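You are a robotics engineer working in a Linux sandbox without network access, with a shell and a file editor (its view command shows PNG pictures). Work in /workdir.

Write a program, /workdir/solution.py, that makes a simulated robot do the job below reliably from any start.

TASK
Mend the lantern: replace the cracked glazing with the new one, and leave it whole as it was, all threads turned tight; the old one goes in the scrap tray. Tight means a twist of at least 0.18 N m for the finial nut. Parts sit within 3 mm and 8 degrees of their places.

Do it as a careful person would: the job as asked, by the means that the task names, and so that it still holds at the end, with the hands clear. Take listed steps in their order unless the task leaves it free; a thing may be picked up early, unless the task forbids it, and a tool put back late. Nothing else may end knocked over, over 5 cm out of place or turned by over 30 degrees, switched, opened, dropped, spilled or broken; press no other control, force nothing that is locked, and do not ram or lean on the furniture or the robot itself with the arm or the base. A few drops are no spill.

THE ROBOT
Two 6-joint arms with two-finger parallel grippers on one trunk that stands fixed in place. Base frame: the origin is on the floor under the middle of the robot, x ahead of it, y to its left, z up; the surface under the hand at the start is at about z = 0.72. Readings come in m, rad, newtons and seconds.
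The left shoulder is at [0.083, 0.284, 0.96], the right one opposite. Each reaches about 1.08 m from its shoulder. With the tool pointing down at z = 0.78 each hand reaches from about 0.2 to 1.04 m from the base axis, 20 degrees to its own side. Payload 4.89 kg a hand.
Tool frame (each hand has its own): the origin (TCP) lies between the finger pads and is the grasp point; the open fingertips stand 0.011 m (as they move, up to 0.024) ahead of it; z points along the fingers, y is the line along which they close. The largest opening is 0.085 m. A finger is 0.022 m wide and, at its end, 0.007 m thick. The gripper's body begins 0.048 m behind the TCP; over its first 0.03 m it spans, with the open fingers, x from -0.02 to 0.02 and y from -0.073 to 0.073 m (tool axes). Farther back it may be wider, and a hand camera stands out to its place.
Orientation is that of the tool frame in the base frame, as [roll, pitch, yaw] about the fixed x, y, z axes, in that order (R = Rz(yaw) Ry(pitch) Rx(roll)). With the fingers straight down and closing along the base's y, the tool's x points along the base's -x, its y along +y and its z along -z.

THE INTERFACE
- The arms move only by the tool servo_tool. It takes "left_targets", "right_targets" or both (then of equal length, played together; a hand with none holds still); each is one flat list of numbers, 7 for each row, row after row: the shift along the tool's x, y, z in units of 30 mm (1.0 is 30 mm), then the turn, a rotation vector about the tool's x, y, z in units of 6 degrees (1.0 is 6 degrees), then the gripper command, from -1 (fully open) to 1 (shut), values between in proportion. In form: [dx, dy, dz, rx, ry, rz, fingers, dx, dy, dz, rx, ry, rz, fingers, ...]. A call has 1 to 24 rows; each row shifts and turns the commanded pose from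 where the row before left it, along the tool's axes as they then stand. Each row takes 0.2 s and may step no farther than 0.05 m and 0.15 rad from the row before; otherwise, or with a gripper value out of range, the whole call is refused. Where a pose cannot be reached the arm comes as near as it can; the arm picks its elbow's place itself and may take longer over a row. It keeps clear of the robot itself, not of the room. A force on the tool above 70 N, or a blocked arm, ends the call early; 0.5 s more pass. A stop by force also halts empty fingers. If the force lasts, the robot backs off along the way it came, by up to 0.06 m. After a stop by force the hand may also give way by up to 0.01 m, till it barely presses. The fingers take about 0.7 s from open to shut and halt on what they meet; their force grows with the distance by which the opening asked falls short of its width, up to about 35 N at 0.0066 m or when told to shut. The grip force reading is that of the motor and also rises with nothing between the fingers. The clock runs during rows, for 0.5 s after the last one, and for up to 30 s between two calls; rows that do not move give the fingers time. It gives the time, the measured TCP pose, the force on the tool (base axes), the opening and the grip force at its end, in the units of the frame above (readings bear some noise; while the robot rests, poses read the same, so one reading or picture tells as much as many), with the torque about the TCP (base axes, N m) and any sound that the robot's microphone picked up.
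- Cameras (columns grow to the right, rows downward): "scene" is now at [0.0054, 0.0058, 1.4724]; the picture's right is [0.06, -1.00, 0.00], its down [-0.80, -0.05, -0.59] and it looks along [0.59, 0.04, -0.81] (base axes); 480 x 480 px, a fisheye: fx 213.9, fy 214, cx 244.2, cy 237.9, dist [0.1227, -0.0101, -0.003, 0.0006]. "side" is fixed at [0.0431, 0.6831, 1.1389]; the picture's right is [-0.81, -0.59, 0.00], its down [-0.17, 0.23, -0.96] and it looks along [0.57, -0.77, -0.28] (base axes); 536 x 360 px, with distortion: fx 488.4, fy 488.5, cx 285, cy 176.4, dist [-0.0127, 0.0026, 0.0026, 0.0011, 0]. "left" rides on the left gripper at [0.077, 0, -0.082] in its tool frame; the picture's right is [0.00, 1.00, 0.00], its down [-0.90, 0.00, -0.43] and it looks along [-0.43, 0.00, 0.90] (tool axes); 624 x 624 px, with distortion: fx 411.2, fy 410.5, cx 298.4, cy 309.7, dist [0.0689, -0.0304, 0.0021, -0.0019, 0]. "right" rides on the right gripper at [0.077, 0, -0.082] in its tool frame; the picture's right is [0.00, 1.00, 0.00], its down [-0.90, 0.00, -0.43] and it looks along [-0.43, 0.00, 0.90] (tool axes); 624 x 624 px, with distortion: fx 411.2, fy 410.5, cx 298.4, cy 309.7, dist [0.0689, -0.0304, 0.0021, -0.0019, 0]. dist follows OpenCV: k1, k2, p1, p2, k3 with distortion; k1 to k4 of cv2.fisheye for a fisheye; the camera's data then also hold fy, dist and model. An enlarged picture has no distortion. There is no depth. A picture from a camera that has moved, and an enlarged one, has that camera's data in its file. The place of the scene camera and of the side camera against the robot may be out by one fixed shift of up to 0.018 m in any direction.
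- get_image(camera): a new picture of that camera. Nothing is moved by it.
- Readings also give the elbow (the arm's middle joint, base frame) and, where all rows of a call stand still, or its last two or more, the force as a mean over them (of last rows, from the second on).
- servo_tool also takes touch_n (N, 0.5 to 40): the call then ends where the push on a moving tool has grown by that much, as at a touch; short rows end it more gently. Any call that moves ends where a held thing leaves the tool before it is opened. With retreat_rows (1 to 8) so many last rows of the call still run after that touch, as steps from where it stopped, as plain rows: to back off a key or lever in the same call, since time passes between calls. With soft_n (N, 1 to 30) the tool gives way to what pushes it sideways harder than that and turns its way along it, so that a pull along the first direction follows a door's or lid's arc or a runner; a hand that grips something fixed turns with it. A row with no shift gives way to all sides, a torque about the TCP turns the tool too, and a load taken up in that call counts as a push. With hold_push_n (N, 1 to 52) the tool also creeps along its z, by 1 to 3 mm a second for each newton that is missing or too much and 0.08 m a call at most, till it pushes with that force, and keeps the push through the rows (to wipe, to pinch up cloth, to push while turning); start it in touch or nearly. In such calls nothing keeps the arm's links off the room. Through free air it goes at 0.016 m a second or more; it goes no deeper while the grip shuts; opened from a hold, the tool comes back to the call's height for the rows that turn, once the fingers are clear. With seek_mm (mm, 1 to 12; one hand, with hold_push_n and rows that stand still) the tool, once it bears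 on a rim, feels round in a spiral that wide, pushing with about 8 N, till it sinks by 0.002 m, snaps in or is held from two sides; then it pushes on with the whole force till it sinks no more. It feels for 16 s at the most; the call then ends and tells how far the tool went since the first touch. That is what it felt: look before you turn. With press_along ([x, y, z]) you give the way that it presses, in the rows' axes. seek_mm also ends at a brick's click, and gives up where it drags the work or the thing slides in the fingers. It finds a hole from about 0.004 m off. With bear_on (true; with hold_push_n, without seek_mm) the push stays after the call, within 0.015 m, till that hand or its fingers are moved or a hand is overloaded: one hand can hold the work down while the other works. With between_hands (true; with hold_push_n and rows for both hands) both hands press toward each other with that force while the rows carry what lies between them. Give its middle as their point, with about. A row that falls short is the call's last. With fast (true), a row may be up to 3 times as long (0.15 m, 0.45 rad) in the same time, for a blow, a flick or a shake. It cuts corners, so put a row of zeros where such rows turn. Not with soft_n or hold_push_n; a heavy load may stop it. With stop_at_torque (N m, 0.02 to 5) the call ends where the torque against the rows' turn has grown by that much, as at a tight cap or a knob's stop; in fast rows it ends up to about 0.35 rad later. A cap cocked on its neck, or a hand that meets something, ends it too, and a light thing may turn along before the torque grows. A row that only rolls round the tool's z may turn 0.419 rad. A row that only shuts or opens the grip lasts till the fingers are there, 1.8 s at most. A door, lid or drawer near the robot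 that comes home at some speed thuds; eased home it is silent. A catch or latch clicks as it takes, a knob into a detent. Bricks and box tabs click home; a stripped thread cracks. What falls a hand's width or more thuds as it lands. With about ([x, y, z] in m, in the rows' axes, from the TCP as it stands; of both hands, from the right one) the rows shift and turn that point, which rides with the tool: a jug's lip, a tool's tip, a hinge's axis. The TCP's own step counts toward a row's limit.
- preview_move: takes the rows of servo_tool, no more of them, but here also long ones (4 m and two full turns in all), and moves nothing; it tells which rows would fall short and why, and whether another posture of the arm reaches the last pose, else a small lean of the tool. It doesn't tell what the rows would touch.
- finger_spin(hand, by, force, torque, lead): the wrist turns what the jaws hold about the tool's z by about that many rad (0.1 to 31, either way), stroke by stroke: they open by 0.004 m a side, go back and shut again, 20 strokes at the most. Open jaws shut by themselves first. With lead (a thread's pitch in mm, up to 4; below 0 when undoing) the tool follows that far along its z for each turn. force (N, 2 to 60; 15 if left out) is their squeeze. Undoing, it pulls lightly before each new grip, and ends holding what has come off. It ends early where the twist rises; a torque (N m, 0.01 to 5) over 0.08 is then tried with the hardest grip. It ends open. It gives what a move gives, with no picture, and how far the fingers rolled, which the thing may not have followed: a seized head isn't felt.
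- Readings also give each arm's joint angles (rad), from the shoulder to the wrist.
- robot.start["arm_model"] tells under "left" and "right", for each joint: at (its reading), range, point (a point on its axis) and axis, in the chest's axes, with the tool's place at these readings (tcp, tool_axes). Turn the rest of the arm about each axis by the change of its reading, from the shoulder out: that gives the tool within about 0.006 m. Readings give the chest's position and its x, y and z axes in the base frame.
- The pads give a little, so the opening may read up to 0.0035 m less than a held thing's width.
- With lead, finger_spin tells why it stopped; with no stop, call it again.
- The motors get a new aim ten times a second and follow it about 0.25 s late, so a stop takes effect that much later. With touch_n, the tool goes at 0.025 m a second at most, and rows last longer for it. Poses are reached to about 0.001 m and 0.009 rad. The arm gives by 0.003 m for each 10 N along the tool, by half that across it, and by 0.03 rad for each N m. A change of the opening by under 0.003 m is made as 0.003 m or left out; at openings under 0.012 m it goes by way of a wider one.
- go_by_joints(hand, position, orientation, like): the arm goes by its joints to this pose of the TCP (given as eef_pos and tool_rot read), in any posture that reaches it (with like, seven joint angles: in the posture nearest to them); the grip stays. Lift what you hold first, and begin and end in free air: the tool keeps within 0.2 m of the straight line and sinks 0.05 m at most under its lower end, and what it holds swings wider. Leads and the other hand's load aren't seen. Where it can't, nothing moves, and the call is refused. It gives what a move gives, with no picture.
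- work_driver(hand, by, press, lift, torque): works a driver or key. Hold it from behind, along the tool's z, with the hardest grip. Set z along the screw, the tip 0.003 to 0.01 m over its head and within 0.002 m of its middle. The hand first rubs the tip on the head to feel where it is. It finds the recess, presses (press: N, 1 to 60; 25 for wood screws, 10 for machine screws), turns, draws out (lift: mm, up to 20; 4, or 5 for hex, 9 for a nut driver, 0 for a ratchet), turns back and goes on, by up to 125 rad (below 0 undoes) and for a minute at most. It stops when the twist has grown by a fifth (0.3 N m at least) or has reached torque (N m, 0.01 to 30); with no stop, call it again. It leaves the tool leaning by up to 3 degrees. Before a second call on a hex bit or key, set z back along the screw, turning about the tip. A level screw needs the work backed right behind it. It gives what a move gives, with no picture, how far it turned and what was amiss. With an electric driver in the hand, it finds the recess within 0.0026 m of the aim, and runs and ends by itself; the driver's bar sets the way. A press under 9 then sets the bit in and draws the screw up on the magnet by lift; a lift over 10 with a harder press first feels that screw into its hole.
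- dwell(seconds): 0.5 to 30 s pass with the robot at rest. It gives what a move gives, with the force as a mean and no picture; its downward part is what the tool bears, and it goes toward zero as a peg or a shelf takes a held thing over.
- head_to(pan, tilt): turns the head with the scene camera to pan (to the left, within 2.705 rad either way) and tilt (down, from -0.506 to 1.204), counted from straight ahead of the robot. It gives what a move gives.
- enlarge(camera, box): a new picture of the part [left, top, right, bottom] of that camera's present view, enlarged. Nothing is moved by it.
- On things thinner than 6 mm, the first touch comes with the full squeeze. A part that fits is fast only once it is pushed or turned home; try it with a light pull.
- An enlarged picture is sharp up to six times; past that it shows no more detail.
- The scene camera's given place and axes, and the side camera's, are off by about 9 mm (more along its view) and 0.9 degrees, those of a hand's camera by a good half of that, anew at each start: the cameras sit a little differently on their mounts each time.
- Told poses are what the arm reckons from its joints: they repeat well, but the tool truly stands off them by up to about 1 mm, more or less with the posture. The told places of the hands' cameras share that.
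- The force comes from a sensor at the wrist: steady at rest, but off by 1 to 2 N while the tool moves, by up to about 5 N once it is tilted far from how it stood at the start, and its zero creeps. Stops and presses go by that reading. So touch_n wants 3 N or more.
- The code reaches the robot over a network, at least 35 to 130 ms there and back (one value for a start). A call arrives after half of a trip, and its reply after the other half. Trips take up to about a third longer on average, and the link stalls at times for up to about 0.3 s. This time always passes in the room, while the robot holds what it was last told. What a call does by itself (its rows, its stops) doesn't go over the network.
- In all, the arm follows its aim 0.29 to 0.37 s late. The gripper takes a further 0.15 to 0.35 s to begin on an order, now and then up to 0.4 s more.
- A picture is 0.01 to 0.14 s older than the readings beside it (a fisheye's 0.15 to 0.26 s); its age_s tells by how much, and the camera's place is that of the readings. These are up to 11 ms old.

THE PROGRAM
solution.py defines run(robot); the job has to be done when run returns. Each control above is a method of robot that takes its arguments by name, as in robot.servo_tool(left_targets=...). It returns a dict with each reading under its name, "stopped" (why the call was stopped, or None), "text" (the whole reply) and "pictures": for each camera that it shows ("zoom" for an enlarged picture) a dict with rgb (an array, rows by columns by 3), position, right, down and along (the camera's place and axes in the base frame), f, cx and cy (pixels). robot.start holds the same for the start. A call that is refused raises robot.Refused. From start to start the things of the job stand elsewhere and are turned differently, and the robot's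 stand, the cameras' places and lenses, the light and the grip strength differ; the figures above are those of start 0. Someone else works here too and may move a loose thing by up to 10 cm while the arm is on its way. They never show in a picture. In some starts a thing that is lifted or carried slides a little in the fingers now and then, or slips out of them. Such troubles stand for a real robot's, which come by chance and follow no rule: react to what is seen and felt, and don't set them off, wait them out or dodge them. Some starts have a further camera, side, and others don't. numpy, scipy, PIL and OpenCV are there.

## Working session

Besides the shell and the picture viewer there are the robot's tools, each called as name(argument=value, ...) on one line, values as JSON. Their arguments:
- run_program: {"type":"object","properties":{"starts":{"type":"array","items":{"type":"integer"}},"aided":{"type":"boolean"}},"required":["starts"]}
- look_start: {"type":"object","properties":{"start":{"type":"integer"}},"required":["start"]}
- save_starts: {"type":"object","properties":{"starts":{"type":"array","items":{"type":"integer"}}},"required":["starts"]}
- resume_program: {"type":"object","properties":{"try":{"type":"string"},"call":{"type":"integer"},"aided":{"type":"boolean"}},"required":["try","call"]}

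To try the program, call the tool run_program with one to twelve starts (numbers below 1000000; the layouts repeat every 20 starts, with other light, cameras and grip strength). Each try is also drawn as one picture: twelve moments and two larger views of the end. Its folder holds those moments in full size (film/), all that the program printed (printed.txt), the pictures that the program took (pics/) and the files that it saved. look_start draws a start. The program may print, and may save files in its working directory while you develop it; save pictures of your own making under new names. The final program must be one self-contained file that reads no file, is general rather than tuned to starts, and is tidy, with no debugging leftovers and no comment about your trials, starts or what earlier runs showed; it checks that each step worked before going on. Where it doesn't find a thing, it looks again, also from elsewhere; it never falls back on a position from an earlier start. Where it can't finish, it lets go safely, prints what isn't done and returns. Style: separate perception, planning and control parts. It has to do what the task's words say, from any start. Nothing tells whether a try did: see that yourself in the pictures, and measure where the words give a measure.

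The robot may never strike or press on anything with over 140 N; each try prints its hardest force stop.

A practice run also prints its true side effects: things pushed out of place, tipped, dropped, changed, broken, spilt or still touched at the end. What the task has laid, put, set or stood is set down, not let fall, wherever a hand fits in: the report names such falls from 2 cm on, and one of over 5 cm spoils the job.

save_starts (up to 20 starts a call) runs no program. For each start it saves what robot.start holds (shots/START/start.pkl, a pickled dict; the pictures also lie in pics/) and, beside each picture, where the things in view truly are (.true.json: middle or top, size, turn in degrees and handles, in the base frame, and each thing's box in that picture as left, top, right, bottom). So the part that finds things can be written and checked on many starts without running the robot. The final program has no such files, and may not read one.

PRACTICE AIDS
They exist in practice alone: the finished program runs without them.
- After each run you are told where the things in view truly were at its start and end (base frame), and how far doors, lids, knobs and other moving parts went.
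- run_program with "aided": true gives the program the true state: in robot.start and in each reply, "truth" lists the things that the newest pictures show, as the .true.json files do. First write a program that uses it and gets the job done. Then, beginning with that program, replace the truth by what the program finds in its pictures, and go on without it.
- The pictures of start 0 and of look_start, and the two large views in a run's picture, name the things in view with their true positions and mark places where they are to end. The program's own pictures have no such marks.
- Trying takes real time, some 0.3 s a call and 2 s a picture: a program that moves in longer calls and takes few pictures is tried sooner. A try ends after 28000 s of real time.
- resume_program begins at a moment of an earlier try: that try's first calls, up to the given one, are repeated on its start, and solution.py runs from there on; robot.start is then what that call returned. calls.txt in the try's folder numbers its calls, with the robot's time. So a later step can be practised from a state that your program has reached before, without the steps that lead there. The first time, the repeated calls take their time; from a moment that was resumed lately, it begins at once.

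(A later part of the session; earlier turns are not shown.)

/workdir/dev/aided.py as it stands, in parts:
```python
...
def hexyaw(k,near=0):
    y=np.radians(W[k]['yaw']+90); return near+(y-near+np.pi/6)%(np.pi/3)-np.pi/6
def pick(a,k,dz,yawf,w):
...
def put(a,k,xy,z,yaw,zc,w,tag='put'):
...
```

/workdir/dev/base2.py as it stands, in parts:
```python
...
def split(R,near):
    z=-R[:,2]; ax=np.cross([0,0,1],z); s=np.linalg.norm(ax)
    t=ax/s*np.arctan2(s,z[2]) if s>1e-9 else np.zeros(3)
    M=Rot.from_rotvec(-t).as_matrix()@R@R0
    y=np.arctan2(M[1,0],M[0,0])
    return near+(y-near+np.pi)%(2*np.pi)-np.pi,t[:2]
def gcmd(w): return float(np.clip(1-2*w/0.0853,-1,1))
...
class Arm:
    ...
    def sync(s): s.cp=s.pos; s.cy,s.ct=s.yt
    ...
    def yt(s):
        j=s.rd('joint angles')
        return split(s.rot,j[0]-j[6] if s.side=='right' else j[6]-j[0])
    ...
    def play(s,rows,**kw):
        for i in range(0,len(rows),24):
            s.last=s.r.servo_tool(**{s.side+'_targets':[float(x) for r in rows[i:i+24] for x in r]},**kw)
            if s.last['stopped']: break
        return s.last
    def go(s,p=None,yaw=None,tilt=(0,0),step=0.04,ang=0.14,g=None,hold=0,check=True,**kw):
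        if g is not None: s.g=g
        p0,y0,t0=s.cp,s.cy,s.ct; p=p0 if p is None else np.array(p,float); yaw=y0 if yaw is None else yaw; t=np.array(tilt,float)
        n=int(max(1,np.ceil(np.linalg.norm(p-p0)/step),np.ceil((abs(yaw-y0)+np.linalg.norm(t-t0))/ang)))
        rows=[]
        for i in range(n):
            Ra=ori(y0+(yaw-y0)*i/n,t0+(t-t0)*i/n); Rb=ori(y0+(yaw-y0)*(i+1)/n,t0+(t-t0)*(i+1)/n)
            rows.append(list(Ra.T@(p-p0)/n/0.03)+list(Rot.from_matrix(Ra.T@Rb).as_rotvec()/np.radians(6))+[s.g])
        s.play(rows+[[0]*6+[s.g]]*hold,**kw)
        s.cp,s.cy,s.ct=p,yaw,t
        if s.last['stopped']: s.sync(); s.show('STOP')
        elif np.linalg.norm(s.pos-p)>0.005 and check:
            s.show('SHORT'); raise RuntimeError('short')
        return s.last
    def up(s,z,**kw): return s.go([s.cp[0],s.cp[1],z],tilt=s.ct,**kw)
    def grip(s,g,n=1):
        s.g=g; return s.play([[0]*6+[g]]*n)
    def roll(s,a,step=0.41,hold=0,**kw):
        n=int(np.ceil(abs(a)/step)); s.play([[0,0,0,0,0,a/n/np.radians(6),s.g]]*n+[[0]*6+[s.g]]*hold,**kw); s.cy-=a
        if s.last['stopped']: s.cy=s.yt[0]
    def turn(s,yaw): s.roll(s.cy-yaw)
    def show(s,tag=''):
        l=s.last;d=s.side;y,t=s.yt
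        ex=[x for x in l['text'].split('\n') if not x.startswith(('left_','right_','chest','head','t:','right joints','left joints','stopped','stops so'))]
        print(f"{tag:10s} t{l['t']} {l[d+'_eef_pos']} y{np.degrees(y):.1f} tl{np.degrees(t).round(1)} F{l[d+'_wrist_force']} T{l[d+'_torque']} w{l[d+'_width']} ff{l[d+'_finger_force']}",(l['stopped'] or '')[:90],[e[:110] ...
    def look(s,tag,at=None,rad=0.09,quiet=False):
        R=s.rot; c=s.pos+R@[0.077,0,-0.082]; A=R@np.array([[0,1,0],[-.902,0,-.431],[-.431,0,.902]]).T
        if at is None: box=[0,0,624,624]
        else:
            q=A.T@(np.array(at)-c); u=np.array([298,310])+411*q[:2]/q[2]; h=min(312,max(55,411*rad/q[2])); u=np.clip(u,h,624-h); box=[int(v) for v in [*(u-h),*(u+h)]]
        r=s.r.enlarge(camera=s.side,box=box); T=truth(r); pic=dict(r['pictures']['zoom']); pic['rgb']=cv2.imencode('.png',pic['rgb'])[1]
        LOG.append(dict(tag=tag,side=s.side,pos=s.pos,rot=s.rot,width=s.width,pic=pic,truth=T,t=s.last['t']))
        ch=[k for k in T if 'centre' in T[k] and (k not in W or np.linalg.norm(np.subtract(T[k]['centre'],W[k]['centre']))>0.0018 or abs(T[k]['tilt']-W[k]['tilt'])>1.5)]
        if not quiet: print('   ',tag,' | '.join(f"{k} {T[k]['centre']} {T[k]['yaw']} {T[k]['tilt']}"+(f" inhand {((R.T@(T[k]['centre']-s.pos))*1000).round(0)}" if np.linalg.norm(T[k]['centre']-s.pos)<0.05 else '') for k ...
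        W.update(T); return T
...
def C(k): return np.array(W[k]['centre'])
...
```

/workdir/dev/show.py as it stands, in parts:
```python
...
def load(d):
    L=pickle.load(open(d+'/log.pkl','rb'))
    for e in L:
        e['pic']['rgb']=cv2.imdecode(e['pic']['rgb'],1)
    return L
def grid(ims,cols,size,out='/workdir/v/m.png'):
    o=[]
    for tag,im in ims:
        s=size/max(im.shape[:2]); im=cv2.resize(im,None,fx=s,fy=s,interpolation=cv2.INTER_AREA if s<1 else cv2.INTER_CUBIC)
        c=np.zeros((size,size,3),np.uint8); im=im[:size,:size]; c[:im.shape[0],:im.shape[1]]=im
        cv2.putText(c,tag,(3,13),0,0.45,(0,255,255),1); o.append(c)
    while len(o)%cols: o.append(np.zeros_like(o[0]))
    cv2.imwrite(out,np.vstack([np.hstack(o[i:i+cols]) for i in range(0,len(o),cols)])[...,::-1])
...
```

View /workdir/v/m.png

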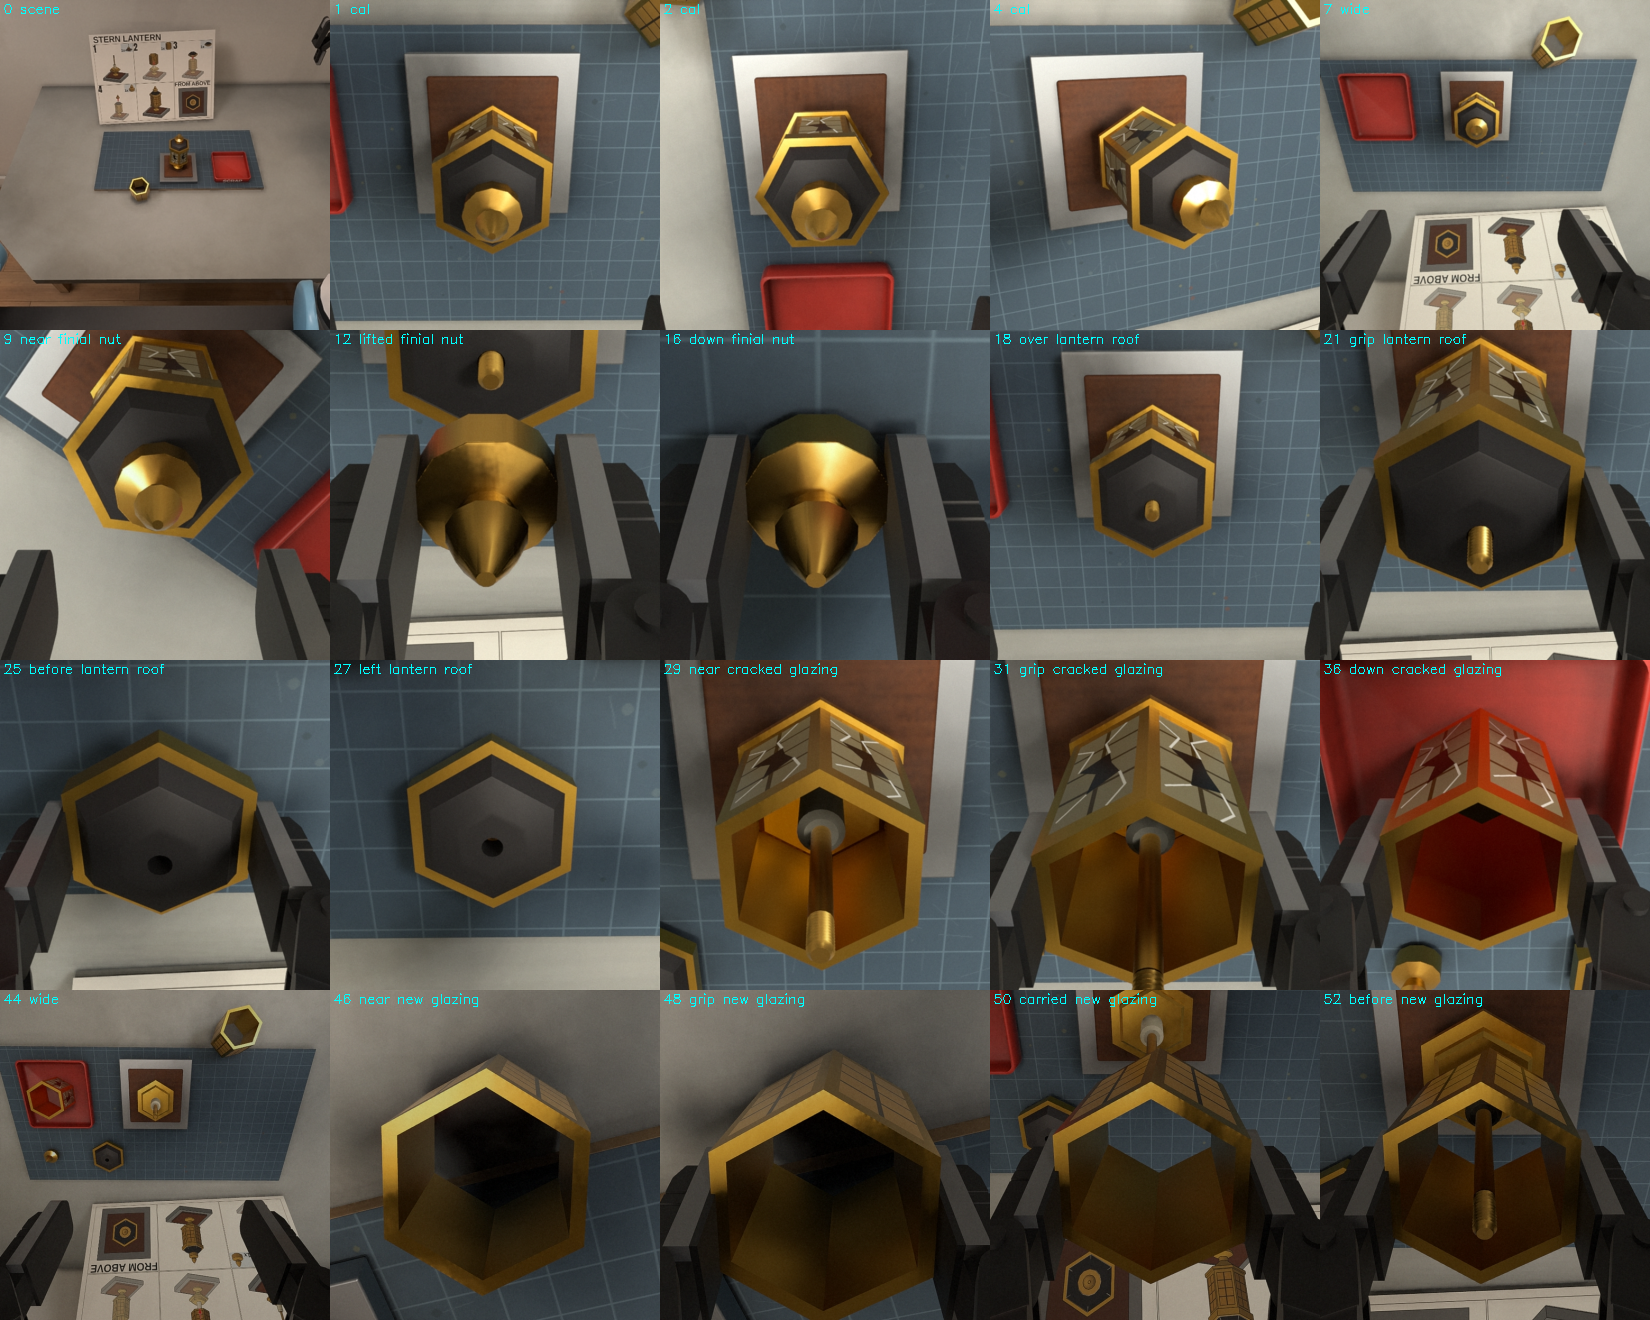

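```bash
cd /workdir; cat > dev/vis.py <<'EOF'
import numpy as np, cv2
from scipy.spatial.transform import Rotation as Rot
from scipy.optimize import least_squares

def rotvec(v): return cv2.Rodrigues(np.asarray(v,float))[0]
class Pose:
    def __init__(s,p,R=np.eye(3)): s.p=np.array(p,float); s.R=np.array(R,float)
    def __call__(s,x): return np.asarray(x)@s.R.T+s.p
    def __matmul__(s,o): return Pose(s(o.p),s.R@o.R)
    def inv(s): return Pose(-s.R.T@s.p,s.R.T)
    def nudged(s,d): return Pose(s.p+d[:3],rotvec(d[3:])@s.R)
    @property
    def yaw(s): return np.arctan2(s.R[1,0]-s.R[0,1],s.R[0,0]+s.R[1,1])
    @property
    def lean(s): return np.arccos(np.clip(s.R[2,2],-1,1))

class Shape:
    def __init__(s,solids,z0=0):
        V,F,E=[],[],[]
        for n,smooth,prof in solids:
            ang=np.pi/2+np.pi/n+2*np.pi*np.arange(n)/n
            v0,f0=len(V),len(F); m=len(prof)
            for r,z,*_ in prof:
                V+=[(r/np.cos(np.pi/n)*np.cos(a),r/np.cos(np.pi/n)*np.sin(a),z-z0) for a in ang]
            for i in range(m-1):
                for k in range(n):
                    F.append([v0+i*n+k,v0+i*n+(k+1)%n,v0+(i+1)*n+(k+1)%n,v0+(i+1)*n+k])
            closed=prof[0][:2]==prof[-1][:2]
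            for i in range(m-1):
                for k in range(n):
                    f=f0+i*n+k
                    if prof[i][0]>0 and (i>0 or closed): E.append((F[f][0],F[f][1],f,f0+((i-1)%(m-1))*n+k,len(prof[i])<3))
                    if prof[i][1]!=prof[i+1][1]: E.append((F[f][0],F[f][3],f,f0+i*n+(k-1)%n,not smooth))
        s.V=np.array(V)/1000; s.F=np.array(F); s.E=np.array(E,int)
        q=s.V[s.F]; N=np.cross(q[:,2]-q[:,0],q[:,3]-q[:,1]); s.N=N/np.linalg.norm(N,axis=1,keepdims=True)
    def facing(s,eye): return np.einsum('ij,ij->i',s.N,eye-s.V[s.F[:,0]])>0

def hidden(P,eye,quads):
    if not len(quads): return np.zeros(len(P),bool)
    q=quads-eye; d=P-eye
    side=np.cross(q,np.roll(q,-1,1)); inside=(np.einsum('fkj,pj->pfk',side,d)<=1e-15).all(2)
    N=np.cross(q[:,2]-q[:,0],q[:,3]-q[:,1]); N/=np.linalg.norm(N,axis=1,keepdims=True)
    behind=(np.einsum('fj,fj->f',N,q[:,0])-d@N.T)>2e-4
    return (inside&behind).any(1)
BOX=Shape([(4,False,[(0,-1000),(1000,-1000),(1000,1000),(0,1000)])])
def gripper_quads(tool,width,eye):
    tip=0.011+np.sqrt(0.05715**2-(width/2-0.005)**2)-0.0431
    out=[]
    for sgn in (-1,1):
        for c,h in (([0,sgn*(width/2+0.007),tip-0.02],[0.012,0.008,0.021]),([0,sgn*(width/2+0.025),tip-0.06],[0.017,0.024,0.032])):
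            out.append((c,h))
    out.append(([0,0,-0.075],[0.038,0.05,0.027]))
    Q=np.concatenate([tool(BOX.V*h+c)[BOX.F] for c,h in out])
    N=np.cross(Q[:,2]-Q[:,0],Q[:,3]-Q[:,1])
    return Q[np.einsum('ij,ij->i',N,eye-Q[:,0])>0]

class View:
    def __init__(s,pic,tool=None,width=None):
        s.rgb=pic['rgb']; s.f=pic['f']; s.c=np.array([pic['cx'],pic['cy']]); s.tool=tool; s.width=width
        s.told=Pose(pic['position'],Rot.from_matrix(np.array([pic['right'],pic['down'],pic['along']]).T).as_matrix()); s.cam=s.told
        s.log=cv2.GaussianBlur(np.log(s.rgb.astype(np.float32)+25),(0,0),0.8); s.size=np.array(s.rgb.shape[1::-1])
    def correct(s,d): s.cam=s.told@Pose(d[:3],rotvec(d[3:]))
    def project(s,P):
        q=(P-s.cam.p)@s.cam.R
        return s.c+s.f*q[...,:2]/np.maximum(q[...,2:],1e-3)
    def outline(s,shape,pose,others=(),gap=7):
        eye=pose.inv()(s.cam.p); front=shape.facing(eye); E=shape.E
        a,b=front[E[:,2]],front[E[:,3]]
        idx=np.flatnonzero((a!=b)|(a&b&(E[:,4]>0)))
        uv=s.project(pose(shape.V)); d=uv[E[idx,1]]-uv[E[idx,0]]; ln=np.linalg.norm(d,axis=1)
        cnt=np.minimum(np.round(ln/gap).astype(int),60); k=np.repeat(np.arange(len(idx)),cnt)
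        t=((np.arange(len(k))-np.repeat(np.cumsum(cnt)-cnt,cnt)+0.5)/cnt[k])[:,None]
        e=idx[k]; P=shape.V[E[e,0]]*(1-t)+shape.V[E[e,1]]*t; n=d[k][:,::-1]*[1,-1]/ln[k,None]
        W=pose(P); u=s.project(W)
        ok=((u>4)&(u<s.size-5)).all(1)
        Q=[pose(shape.V)[shape.F[front]]]+[p(o.V)[o.F[o.facing(p.inv()(s.cam.p))]] for o,p in others]
        if s.tool is not None: Q.append(gripper_quads(s.tool,s.width,s.cam.p))
        ok[ok]=~hidden(W[ok],s.cam.p,np.concatenate(Q))
        s.dbg=(e[ok],t[ok])
        return P[ok],n[ok]
    def snap(s,u,n,reach):
        r=int(np.ceil(reach))+2; off=np.arange(-r,r+1)
        g=u[:,None,None]+off[None,:,None,None]*n[:,None,None]+np.array([-2.5,0,2.5])[None,None,:,None]*(n[:,::-1]*[1,-1])[:,None,None]
        g=g.reshape(len(u),-1,2).astype(np.float32)
        pr=cv2.remap(s.log,g[...,0],g[...,1],cv2.INTER_LINEAR,borderMode=cv2.BORDER_REPLICATE).reshape(len(u),len(off),3,3).mean(2)
        m=np.linalg.norm(pr[:,2:]-pr[:,:-2],axis=2)
        c=m[:,1:-1]; peak=(c>=m[:,:-2])&(c>m[:,2:]); o=off[2:-2]
        val=peak*c/(c+0.15)*np.exp(-0.5*(o/(0.7*reach))**2)
        k=val.argmax(1); i=np.arange(len(u)); l,cc,rr=m[i,k],m[i,k+1],m[i,k+2]
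        sub=np.clip(0.5*(l-rr)/np.minimum(l-2*cc+rr,-1e-6),-0.5,0.5)
        w=np.where(val[i,k]>0,np.clip((cc-0.03)/0.12,0,1),0)
        return u+(o[k]+sub)[:,None]*n,w
def draw(v,items,r=1):
    im=v.rgb.copy()
    for sh,po in items:
        P,n=v.outline(sh,po,[x for x in items if x[1] is not po],gap=5)
        for u in v.project(po(P)): cv2.circle(im,(int(round(u[0]*8)),int(round(u[1]*8))),r*8,(0,255,0),-1,cv2.LINE_AA,3)
    return im
EOF
cat > dev/dims.py <<'EOF'
import sys; sys.path.insert(0,'dev')
from vis import *; from show import *
import json,os
D=dict(ph=14,wr=44,wz=20,hr=28,hz0=51,sr=21.5,sz1=58,sr2=20.5,sz=59,cr=6,cz=80,rr=2.8,
 gi=22, rz=14,d0=24,d1=19.5,dz1=22,d2=10,hole=3.5,
 nz0=3,nz1=13,nr2=3.8,nz2=16,nz3=18,nr4=6.2,nz4=21,nr5=1,tr=55,ti=52,nr=12.56,pr=58,go=25,ro=28)
if os.path.exists('dev/dims.json'): D.update(json.load(open('dev/dims.json')))
def shapes(D):
    d=type('o',(),D)
    return {'lantern foot':Shape([(4,False,[(0,0),(d.pr,0),(d.pr,d.ph),(d.wr,d.ph),(d.wr,d.wz),(0,d.wz)]),
        (6,False,[(0,44),(14,44),(d.hr,d.hz0),(d.hr,54),(d.sr,54),(d.sr,d.sz1),(d.sr2,d.sz),(0,d.sz)]),
        (16,True,[(0,d.sz),(d.cr,d.sz),(d.cr,d.cz),(d.rr,d.cz),(d.rr,140),(0,140)])],70),
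     'new glazing':Shape([(6,False,[(d.gi,0),(d.go,0),(d.go,56),(d.gi,56),(d.gi,0)])],28),
     'lantern roof':Shape([(6,False,[(0,0),(21.5,0),(21.5,6),(d.ro,6),(d.ro,d.rz),(d.d0,d.rz),(d.d1,d.dz1),(d.d2,26),(0,26)])],13),
     'finial nut':Shape([(12,True,[(0,0),(8,0),(8,d.nz0),(d.nr,d.nz0),(d.nr,d.nz1),(d.nr2,d.nz2),(d.nr2,d.nz3,0),(d.nr4,d.nz4),(d.nr5,30),(0,30)])],15)}
def tpose(t): return Pose(t['centre'],rotvec([0,0,np.radians(t['yaw']+90)]))
def view(e): return View(e['pic'],Pose(e['pos'],e['rot']),e['width'])
if __name__=='__main__':
    L=load('runs/008_start0'); S=shapes(D); S['cracked glazing']=S['new glazing']
    ims=[]
    for i in map(int,sys.argv[1:]):
        e=L[i]; v=view(e)
        ims.append((e['tag'],draw(v,[(S[k],tpose(t)) for k,t in e['truth'].items() if k in S])))
    grid(ims,3,520)
EOF
python3 dev/dims.py 1 12 38
```

```text
(no output)
```

View /workdir/v/m.png

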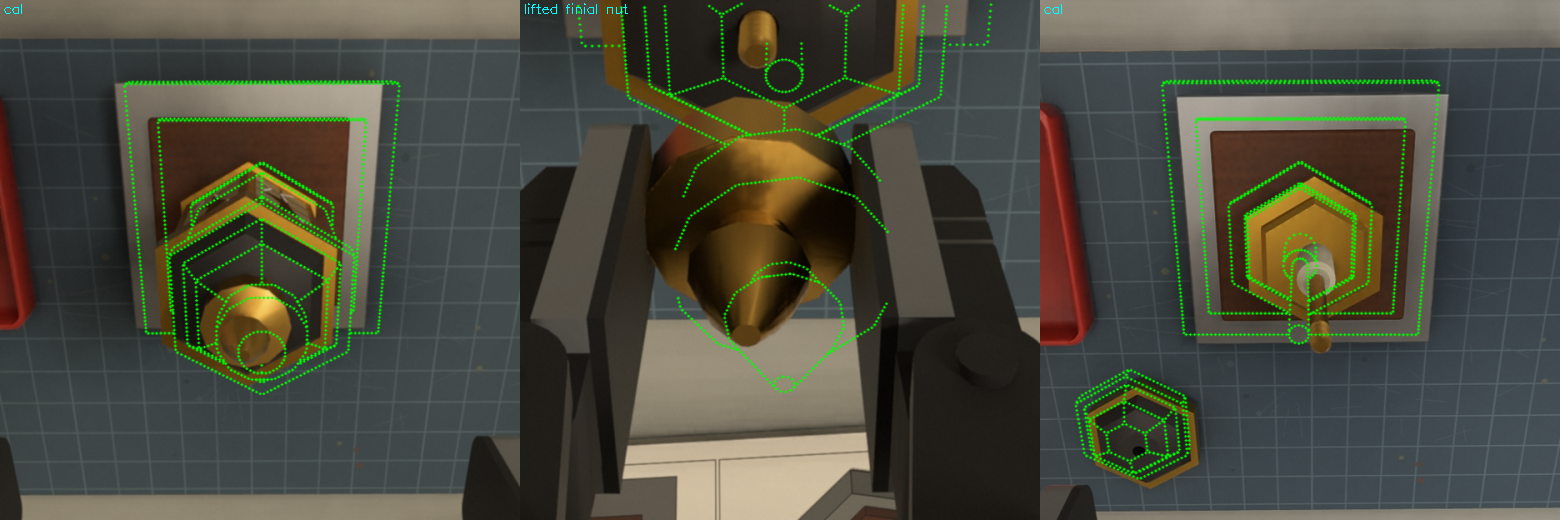

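```bash
cd /workdir; cat >> dev/vis.py <<'EOF'
def edge_field(v,blur):
    k=max(1,int(blur/1.5))
    im=cv2.resize(v.log,None,fx=1/k,fy=1/k,interpolation=cv2.INTER_AREA) if k>1 else v.log
    gx=cv2.Sobel(im,cv2.CV_32F,1,0,scale=0.25); gy=cv2.Sobel(im,cv2.CV_32F,0,1,scale=0.25)
    xx,yy,xy=(gx*gx).sum(2),(gy*gy).sum(2),(gx*gy).sum(2)
    ab=np.dstack([xx-yy,2*xy])/(xx+yy+0.2**2)[...,None]
    return cv2.GaussianBlur(ab,(0,0),blur/k*0.6),k
def search(v,items,pose,span,step,yaws=(0,),others=()):
    px=v.f/np.linalg.norm(pose.p-v.cam.p)
    ab,k=edge_field(v,max(1.0,step*px*0.7))
    ax=[np.arange(-np.floor(s/step),np.floor(s/step)+1)*step for s in span]
    D=np.stack(np.meshgrid(*ax,indexing='ij'),-1).reshape(-1,3)
    best=(-1,None)
    for y in yaws:
        po=Pose(pose.p,rotvec([0,0,y])@pose.R); placed=[(sh,po@rel) for sh,rel in items]
        W,N=[],[]
        for i,(sh,p) in enumerate(placed):
            P,n=v.outline(sh,p,placed[:i]+placed[i+1:]+list(others),gap=12); W.append(p(P)); N.append(n)
        W,N=np.concatenate(W),np.concatenate(N)
        c2=np.stack([N[:,0]**2-N[:,1]**2,2*N[:,0]*N[:,1]],1).astype(np.float32)
        u=((v.project(W[None]+D[:,None])+0.5)/k-0.5).astype(np.float32)
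        sc=np.concatenate([(cv2.remap(ab,u[i:i+30000],None,cv2.INTER_LINEAR)*c2).sum(2).mean(1) for i in range(0,len(u),30000)])
        j=sc.argmax()
        if sc[j]>best[0]: best=(sc[j],Pose(po.p+D[j],po.R))
    return best[1],best[0]
def refine(v,items,pose,sigma,reaches=(8,5,3,2,2),others=()):
    start=pose; tot=np.zeros(6); sigma=np.array(sigma)
    for reach in reaches:
        placed=[(sh,pose@rel) for sh,rel in items]; W,N=[],[]
        for i,(sh,p) in enumerate(placed):
            P,n=v.outline(sh,p,placed[:i]+placed[i+1:]+list(others)); W.append(p(P)); N.append(n)
        W,N=np.concatenate(W),np.concatenate(N); u=v.project(W)
        m,w=v.snap(u,N,reach); r0=((m-u)*N).sum(1)
        J=np.stack([((v.project(W+(e[:3]+np.cross(e[3:],W-pose.p))*1e-5)-u)*N).sum(1)*1e5 for e in np.eye(6)],1)
        d=np.zeros(6)
        for _ in range(6):
            ww=w/(1+((r0-J@d)/(0.3*reach))**2)**2/4
            d=np.linalg.solve(J.T@(J*ww[:,None])+np.diag(sigma**-2.),J.T@(ww*r0)-tot/sigma**2)
        tot+=d; pose=pose.nudged(d)
    return pose,np.mean(w*(abs(r0-J@d)<1.2))
EOF
cat > dev/ba.py <<'EOF'
import sys; sys.path.insert(0,'dev')
from dims import *
N,Rf,O,G,F='finial nut','lantern roof','cracked glazing','new glazing','lantern foot'
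I=Pose([0,0,0])
def SS(D): S=shapes(D); S[O]=S[G]; return S
obs=[]; he={}
for run in ['008_start0','009_start1','009_start18']:
    L=load('runs/'+run); S=SS(D)
    for side in ('right','left'):
        ds=[]
        for e in L:
            if e['tag']=='cal' and e['side']==side:
                v=view(e); fp=tpose(e['truth'][F]); items=[(S[k],fp.inv()@tpose(e['truth'][k])) for k in ([F,O,Rf] if side=='right' else [F])]
                p,sc=search(v,items,fp,[.012,.012,.012],.002); p,q=refine(v,items,p,[.003]*3+[.02]*3,(10,8,5,3,3))
                T=v.told.inv()@fp@p.inv()@v.told; ds.append(np.r_[T.p,Rot.from_matrix(T.R).as_rotvec()]); print(run,side,round(sc,2),round(q,2),(ds[-1]*1000).round(1))
        he[run,side]=np.median(ds,0)
    for i,e in enumerate(L):
        t=e['tag']
        if t=='cal': obs.append([run,e,view(e),[F,O,Rf] if e['side']=='right' else [F],False])
        elif t.split()[0] in('over','near','left','lifted','before') and not(run=='009_start18' and G in t and t.split()[0] in('over','near','lifted','before')) and i<66:
            obs.append([run,e,view(e),[t.split(' ',1)[1]],True])
for o in obs:
    run,e,v,ks,free=o; v.correct(he[run,e['side']]); S=SS(D); ps={k:tpose(t) for k,t in e['truth'].items() if k in S}
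    if free:
        k=ks[0]; oth=[(S[j],ps[j]) for j in ps if j!=k]
        p,_=search(v,[(S[k],I)],ps[k],[.002,.002,.002],.0005,np.radians([-10,0,10]) if k==N else (0,),oth); ps[k],_=refine(v,[(S[k],I)],p,[.001]*3+[.003,.003,.1],others=oth)
    o.append(ps); o.append(np.zeros(6))
keys='ph wr wz hr sr sz1 sr2 sz cr cz rr gi rz d0 d1 dz1 d2 nz0 nz1 nr2 nz2 nr4 nz4 nr5 pr'.split(); hk=list(he)
for reach in (12,10,8,6,6,4,4,3,3,2,2,2):
    S=SS(D); Sd=[SS({**D,k:D[k]+0.01}) for k in keys]; n=len(keys)+6*len(hk)+6*len(obs); H=np.zeros((n,n)); g=np.zeros(n); res=[]
    for oi,o in enumerate(obs):
        run,e,v,ks,free,ps,dn=o; h=he[run,e['side']]; v.correct(h); hi=len(keys)+6*hk.index((run,e['side'])); ni=len(keys)+6*len(hk)+6*oi; c=ps[ks[0]].p
        def mv(p,d): return Pose(c+d[:3]+rotvec(d[3:])@(p.p-c),rotvec(d[3:])@p.R)
        for k in ks:
            v.correct(h); p=mv(ps[k],dn); P,nn=v.outline(S[k],p,[(S[j],mv(ps[j],dn)) for j in ps if j!=k]); ei,t=v.dbg; u=v.project(p(P)); m,w=v.snap(u,nn,reach); r=((m-u)*nn).sum(1); E=S[k].E
            J=[((v.project(p(s[k].V[E[ei,0]]*(1-t)+s[k].V[E[ei,1]]*t))-u)*nn).sum(1)*100 for s in Sd]
            Jn=[((v.project(mv(ps[k],dn+x*1e-5)(P))-u)*nn).sum(1)*1e5 for x in np.eye(6)]
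            for x in np.eye(6): v.correct(h+x*1e-5); J.append(((v.project(p(P))-u)*nn).sum(1)*1e5)
            J=np.array(J+Jn).T; w=w/(1+(r/(0.4*reach))**2)**2/4; ix=np.r_[:len(keys),hi:hi+6,ni:ni+6]
            H[np.ix_(ix,ix)]+=J.T@(J*w[:,None]); g[ix]+=J.T@(w*r); res.append(np.mean(abs(r)<1))
        sg=np.array([.002,.002,.002,.003,.003,.2] if free else [.0004]*3+[.001]*3); H[ni:ni+6,ni:ni+6]+=np.diag(sg**-2); g[ni:ni+6]-=dn/sg**2
    H+=np.diag(np.r_[np.ones(len(keys))*1,np.ones(n-len(keys))]); d=np.linalg.solve(H,g)
    for i,k in enumerate(keys): D[k]+=d[i]
    for i,k in enumerate(hk): he[k]=he[k]+d[len(keys)+6*i:][:6]
    for i,o in enumerate(obs): o[6]=o[6]+d[len(keys)+6*len(hk)+6*i:][:6]
    print(reach,np.mean(res).round(3),end='; ')
print({k:round(float(D[k]),2) for k in keys}); json.dump(D,open('dev/dims.json','w'))
for k in hk: print(k,(he[k]*1000).round(1))
for o in obs[:60]:
    if not o[4] and o[0]=='008_start0': print((o[6]*1000).round(2))
S=SS(D); ims=[]
for o in obs:
    run,e,v,ks,free,ps,dn=o
    if run=='008_start0' and (e['tag'] in('lifted '+N,'left '+N,'left '+Rf,'before '+G) or e['tag']=='cal'):
        v.correct(he[run,e['side']]); c=ps[ks[0]].p
        ims.append((e['tag'],draw(v,[(S[k],Pose(c+dn[:3]+rotvec(dn[3:])@(ps[k].p-c),rotvec(dn[3:])@ps[k].R)) for k in ks])))
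grid([ims[i] for i in (3,6,7,8,12,15)],3,560)
EOF
time python3 dev/ba.py | tail -32
```

```text
009_start1 left 0.46 0.55 [-3.8 -1.5 -4.2 -6.7 -5.1 -6.4]
009_start18 right 0.48 0.56 [1.1 1.5 4.8 9.2 2.8 5.2]
009_start18 right 0.5 0.52 [ 2.5  1.4  6.1 10.4 -3.8  1.5]
009_start18 right 0.5 0.51 [ 0.2  1.6  6.3 11.9  7.7  5.8]
009_start18 right 0.51 0.48 [ 2.7  1.3  5.9 10.5 -4.3  2.8]
009_start18 right 0.46 0.48 [ 1.3  1.6  5.6 10.8  4.4  3.7]
009_start18 right 0.43 0.53 [ 1.8 -0.5  2.7  0.5 -0.1  3.7]
009_start18 left 0.54 0.59 [ 1.   3.5  2.2 13.7  5.1  2.5]
009_start18 left 0.53 0.59 [-0.9  0.5  2.   4.4  5.8  2. ]
009_start18 left 0.61 0.56 [0.3 2.6 2.5 7.  6.4 1.5]
009_start18 left 0.58 0.51 [1.6 1.3 2.6 6.9 3.9 1.9]
009_start18 left 0.62 0.61 [0.6 0.6 1.2 3.5 4.2 1.5]
009_start18 left 0.46 0.61 [ 1.  -0.8  0.8 -2.1  5.2  2. ]
12 0.442; 10 0.725; 8 0.794; 6 0.83; 6 0.84; 4 0.86; 4 0.866; 3 0.873; 3 0.873; 2 0.877; 2 0.874; 2 0.873; {'ph': 14.4, 'wr': 44.02, 'wz': 17.68, 'hr': 27.11, 'sr': 20.98, 'sz1': 58.8, 'sr2': 21.03, 'sz': 59.02, 'cr': 7.0, 'cz': 84.24, 'rr': 2.83, 'gi': 21.23, 'rz': 14.88, 'd0': 24.16, 'd1': 19.92, 'dz1': 21.86, 'd2': 10.25, 'nz0': 3.16, 'nz1': 12.03, 'nr2': 5.07, 'nz2': 18.41, 'nr4': 6.73, 'nz4': 19.98, 'nr5': 1.45, 'pr': 57.63}
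('008_start0', 'right') [ 3.1  4.2 -3.9  5.5  8.   2. ]
('008_start0', 'left') [-6.4 -1.5 -1.8  6.3  2.8  9.7]
('009_start1', 'right') [ 2.  -2.2 -2.5 -3.6  4.3  2.5]
('009_start1', 'left') [-3.4  0.  -2.3  0.4 -4.7 -7.1]
('009_start18', 'right') [1.6 1.1 5.  7.2 1.2 3.9]
('009_start18', 'left') [0.4 1.1 3.9 6.2 5.8 2.1]
[ 0.16 -0.13 -0.19 -0.44 -0.3  -0.09]
[ 1.    0.    0.02  0.02 -0.74 -0.09]
[ 0.59 -0.58  0.01 -0.16 -0.36  0.04]
[ 0.54  0.06 -0.03  0.49 -0.43  0.04]
[-0.03  0.02 -0.1   0.02 -0.25 -0.1 ]
[ 0.07 -0.29 -0.02 -0.21  0.76  0.06]
[ 0.66  0.4   0.12  0.29 -0.34  0.02]
[ 0.48  1.56 -0.07  0.5  -0.63 -0.01]
[ 1.7   0.24 -0.26 -0.01 -0.67 -0.04]
[ 0.51 -0.15  0.03  0.28 -0.16  0.09]
[ 0.29  1.03  0.01 -0.15 -0.07 -0.15]
[-0.02  0.04 -0.   -0.12  0.3   0.05]
real	0m51.473s
user	1m15.339s
sys	0m1.657s
```

View /workdir/v/m.png

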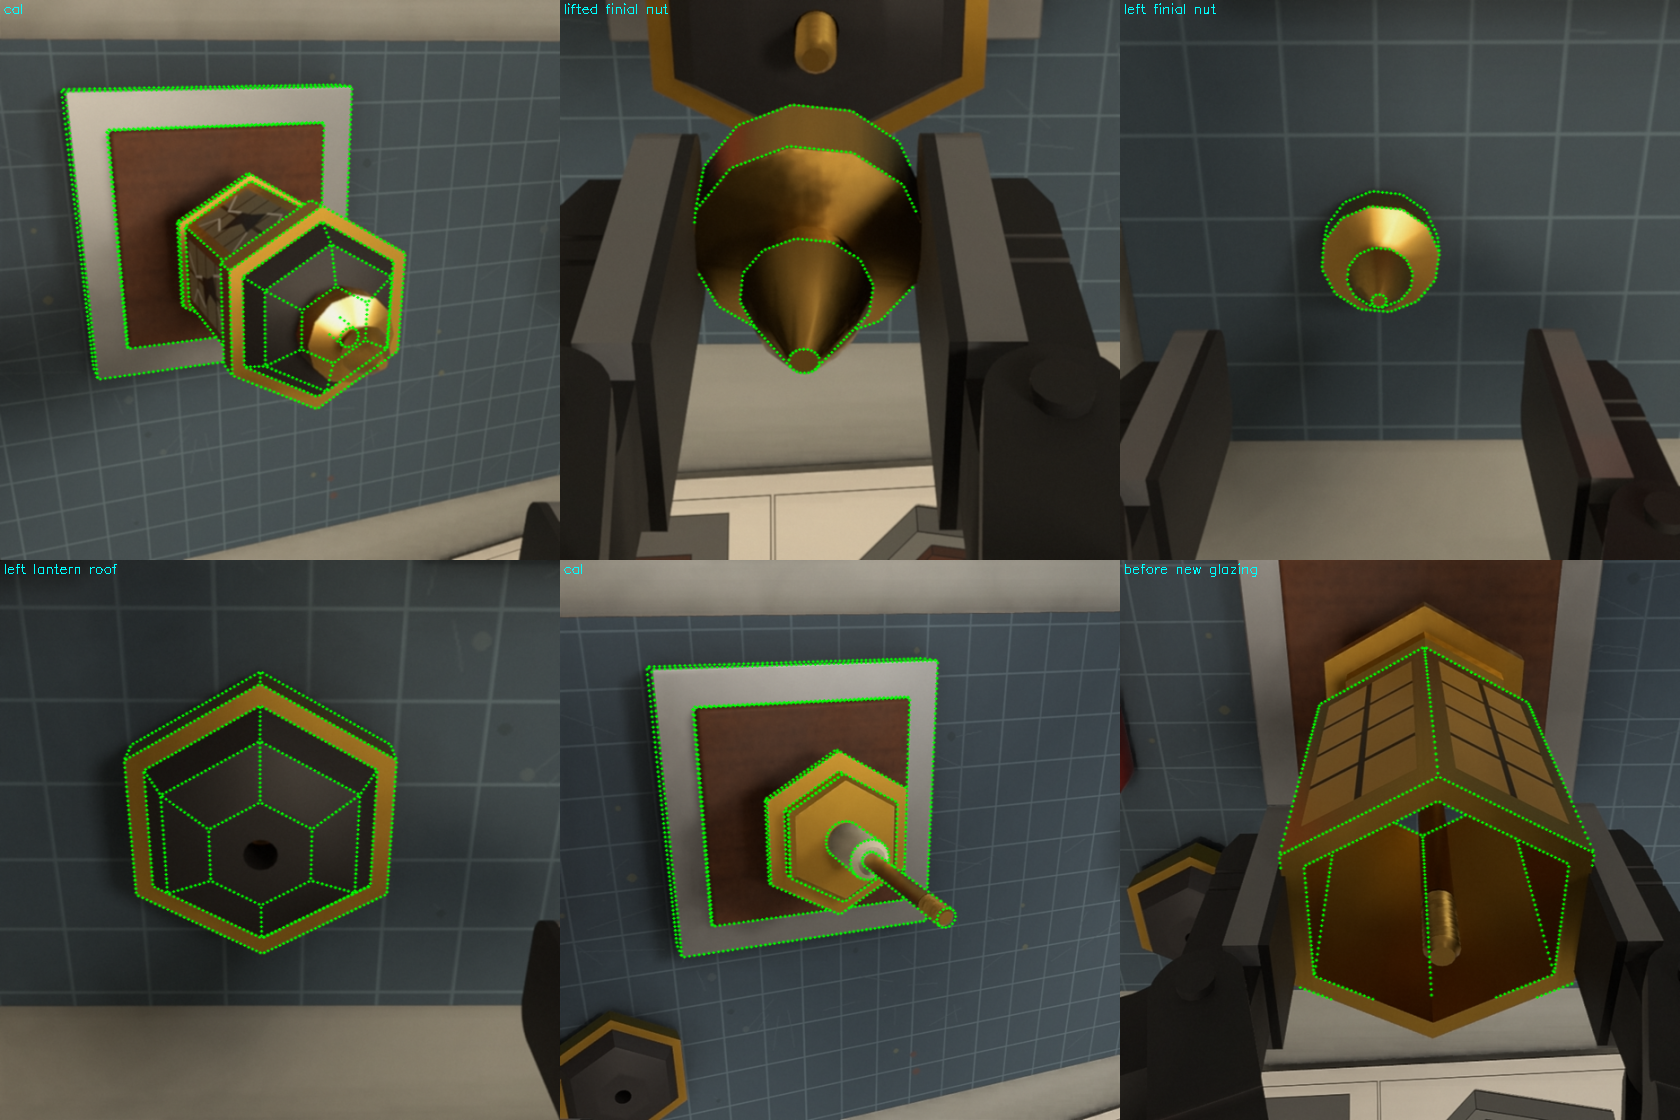

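```bash
cd /workdir; cat > dev/sideview.py <<'EOF'
import sys; sys.path.insert(0,'dev')
from dims import *
def pic(f):
    p=json.load(open(f+'.json')); p['rgb']=cv2.imread(f+'.png')[...,::-1].copy(); return p
S=shapes(D); he=np.array([-6.4,-1.5,-1.8,6.3,2.8,9.7])/1000; I=Pose([0,0,0]); ims=[]
L=lambda z:Pose([0.49,0.05,z])
for f,it in [('005_start0/pics/081_zoom',[('lantern foot',L(.799))]),('005_start0/pics/039_zoom',[('lantern roof',L(.846)),('new glazing',L(.811))]),('005_start0/pics/078_zoom',[('lantern foot',L(.799))])]:
    v=View(pic('runs/'+f)); v.correct(he); items=[(S[k],it[0][1].inv()@p) for k,p in it]
    p,s=search(v,items,it[0][1],[.003,.003,.003],.0005); p,q=refine(v,items,p,[.001]*3+[.003]*3); print(p.p,q)
    ims.append((f,draw(v,[(sh,p@r) for sh,r in items])))
p=pic('runs/003_start0/pics/003_left'); im=cv2.resize(p['rgb'][340:430,262:352],None,fx=7,fy=7,interpolation=cv2.INTER_CUBIC)
p=pic('runs/002_start0/pics/002_zoom'); im=cv2.resize(p['rgb'][20:130,212:322],None,fx=6,fy=6,interpolation=cv2.INTER_CUBIC)
ims.append(('nut',im))
grid(ims,4,500)
EOF
python3 dev/sideview.py
```

```text
[0.48952601 0.05294019 0.79853878] 0.7100937
[0.48943371 0.051786   0.84518139] 0.81130594
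[0.48957651 0.05294465 0.79860518] 0.5521875
```

View /workdir/v/m.png

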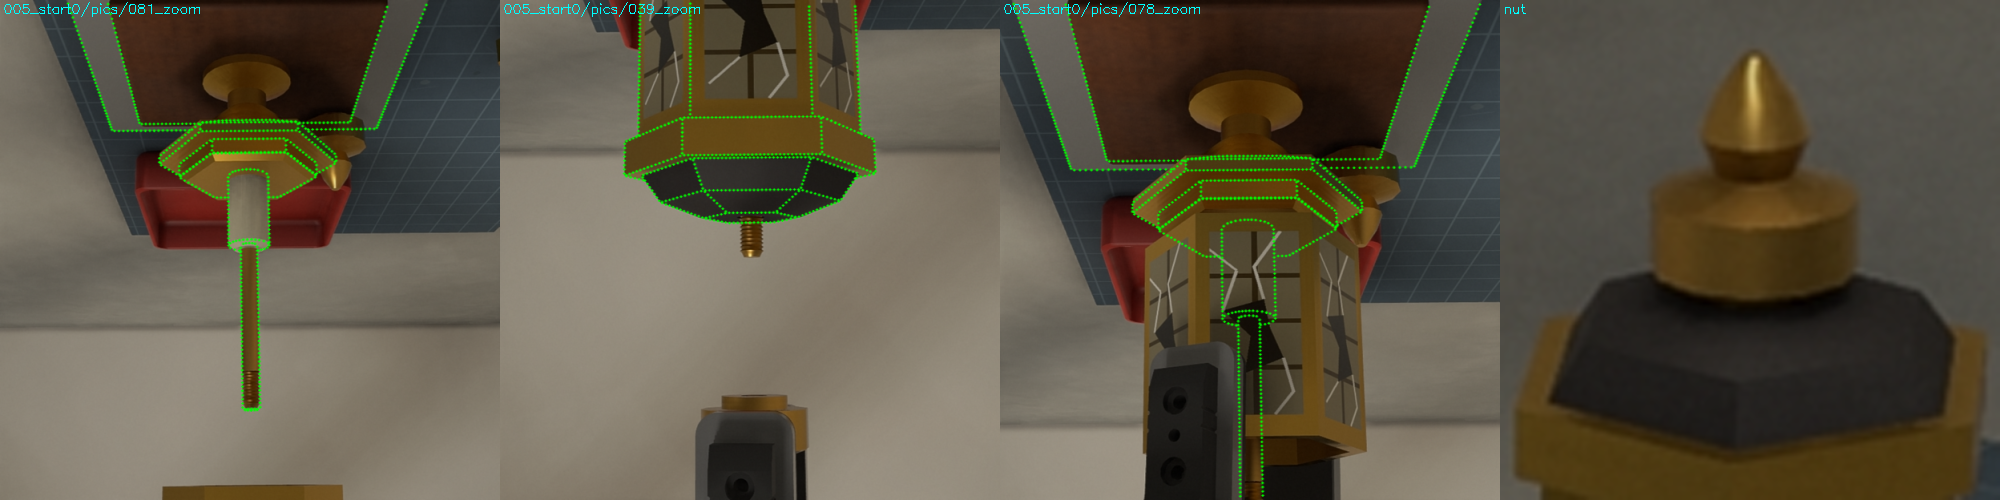

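```bash
cd /workdir; python3 - <<'EOF'
import pickle
L=pickle.load(open('runs/008_start0/log.pkl','rb'))
for e in L[49:53]: print(e['tag'],e['t'])
EOF
grep -n ' 21[5-9]\.\| 22[0-3]\.' runs/008_start0/calls.txt | cut -d: -f2 | tr '\n' ';'
cat > dev/exp.py <<'EOF'
def trial(a,k,seat,lift,offs):
    L=np.array([0.49,0.05])
    for dx,dy,dyaw in offs:
        a.look('x',quiet=True); L=C(F)[:2]; off=C(k)-a.pos; off[:2]=0 if k!=N else off[:2]*0
        t=np.array([*L,seat])-off+[dx/1000,dy/1000,0]
        a.go(t+[0,0,lift],np.radians(dyaw),step=0.01,hold=1); e=((a.pos-t)[:2]*1000+[dx,dy]).round(1)
        a.play([[0,0,0.002/0.03,0,0,0,1]]*int(lift/0.002+2),touch_n=8); a.sync(); h1=(a.pos[2]-t[2])*1000; f1=a.force; h2=None
        if h1>0.8:
            r=a.play([[0,0,0,0,0,0,1]]*4,hold_push_n=10,seek_mm=4); a.sync(); h2=(a.pos[2]-t[2])*1000
            ex=[x for x in r['text'].split('\n') if not x.startswith(('left_','right_','chest','head','t:','right joints','left joints'))]
        a.look('x',quiet=True)
        print(k[:6],e,dyaw,'h %.1f'%h1,f1,'' if h2 is None else ('seek h %.1f'%h2,((a.pos-t)[:2]*1000+[dx,dy]).round(1),a.force,ex[0][:90] if ex else ''),C(k),W[k]['tilt'],C(F)[:2])
        a.up(t[2]+lift,step=0.005)
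N,Rf,O,G,F='finial nut','lantern roof','cracked glazing','new glazing','lantern foot'
def job(robot):
    a=Arm(robot,'right'); b=Arm(robot,'left'); b.look('x',quiet=True); L=C(F)[:2]
    b.go([*L,0.855],0,step=0.02)
    trial(b,G,0.811,0.012,[(1.5,0,0),(0,2,0),(2.5,0,0),(0,3.5,0),(0,0,4),(1,1,7)])
    put(b,G,C(F)[:2],0.811,0,b.cp[2],0.07)
    b.up(0.95); b.go([0.33,0.68,1.1],0.5)
    a.go([*L,0.95],0,hold=1); a.look('over '+G,C(G),0.08)
    pick(a,Rf,0.012,lambda:hexyaw(Rf),0.085); a.up(0.90); a.go([*C(F)[:2],0.90],0)
    trial(a,Rf,0.846,0.04,[(1,0,0),(0,2,0),(2,0,0),(3,0,0),(0,4,0),(0,0,4),(0,0,7)])
    put(a,Rf,C(F)[:2],0.846,hexyaw(F),0.93,0.085)
    pick(a,N,0.012,lambda:0,0.05); a.up(0.91); a.go([*C(F)[:2],0.91],0)
    trial(a,N,0.880,0.01,[(1,0,0),(0,1.5,0),(2,0,0),(0,3,0),(4,0,0)])
    put(a,N,C(F)[:2],0.880,0,0.93,0)
    a.grip(gcmd(0.04)); a.go([*C(F)[:2],0.892]); a.turn(a.mid+2.88)
    for k in range(8):
        a.grip(1); a.up(a.cp[2]-0.001); a.roll(np.radians(330),step=0.41 if k<6 else 0.15,stop_at_torque=0.12)
        if a.last['stopped']: a.show('stop'); break
        a.grip(gcmd(0.04)); a.turn(a.mid+2.88)
    for k in range(14):
        a.roll(0.07,step=0.035,hold=2); a.look('screw',C(N),0.05,quiet=True); print('tz',a.torque[2],round(np.degrees(a.yt[0])),W[N]['yaw'],W[F]['yaw'],[x for x in a.last['text'].split('\n') if 'sound' in x or 'hear' in x])
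EOF
sed -n '1,/^def job/p' dev/aided.py | head -n -1 > dev/aided_lib.py; tail -4 dev/aided.py > dev/run_tail.py
cat dev/base2.py dev/aided_lib.py dev/exp.py dev/run_tail.py | sed "s/s.sync(); s.show('STOP')/s.sync()/; s/if not quiet: print/if False: print/" > solution.py
```

```text
lifted new glazing 217.9
carried new glazing 220.1
target 220.1
before new glazing 223.5
153 215.0 s servo_tool;154 215.1 s enlarge;155 217.9 s servo_tool;156 217.9 s enlarge;157 220.1 s servo_tool;158 220.2 s enlarge;159 220.3 s enlarge;160 221.3 s servo_tool;161 223.5 s servo_tool;162 223.5 s enlarge;
```

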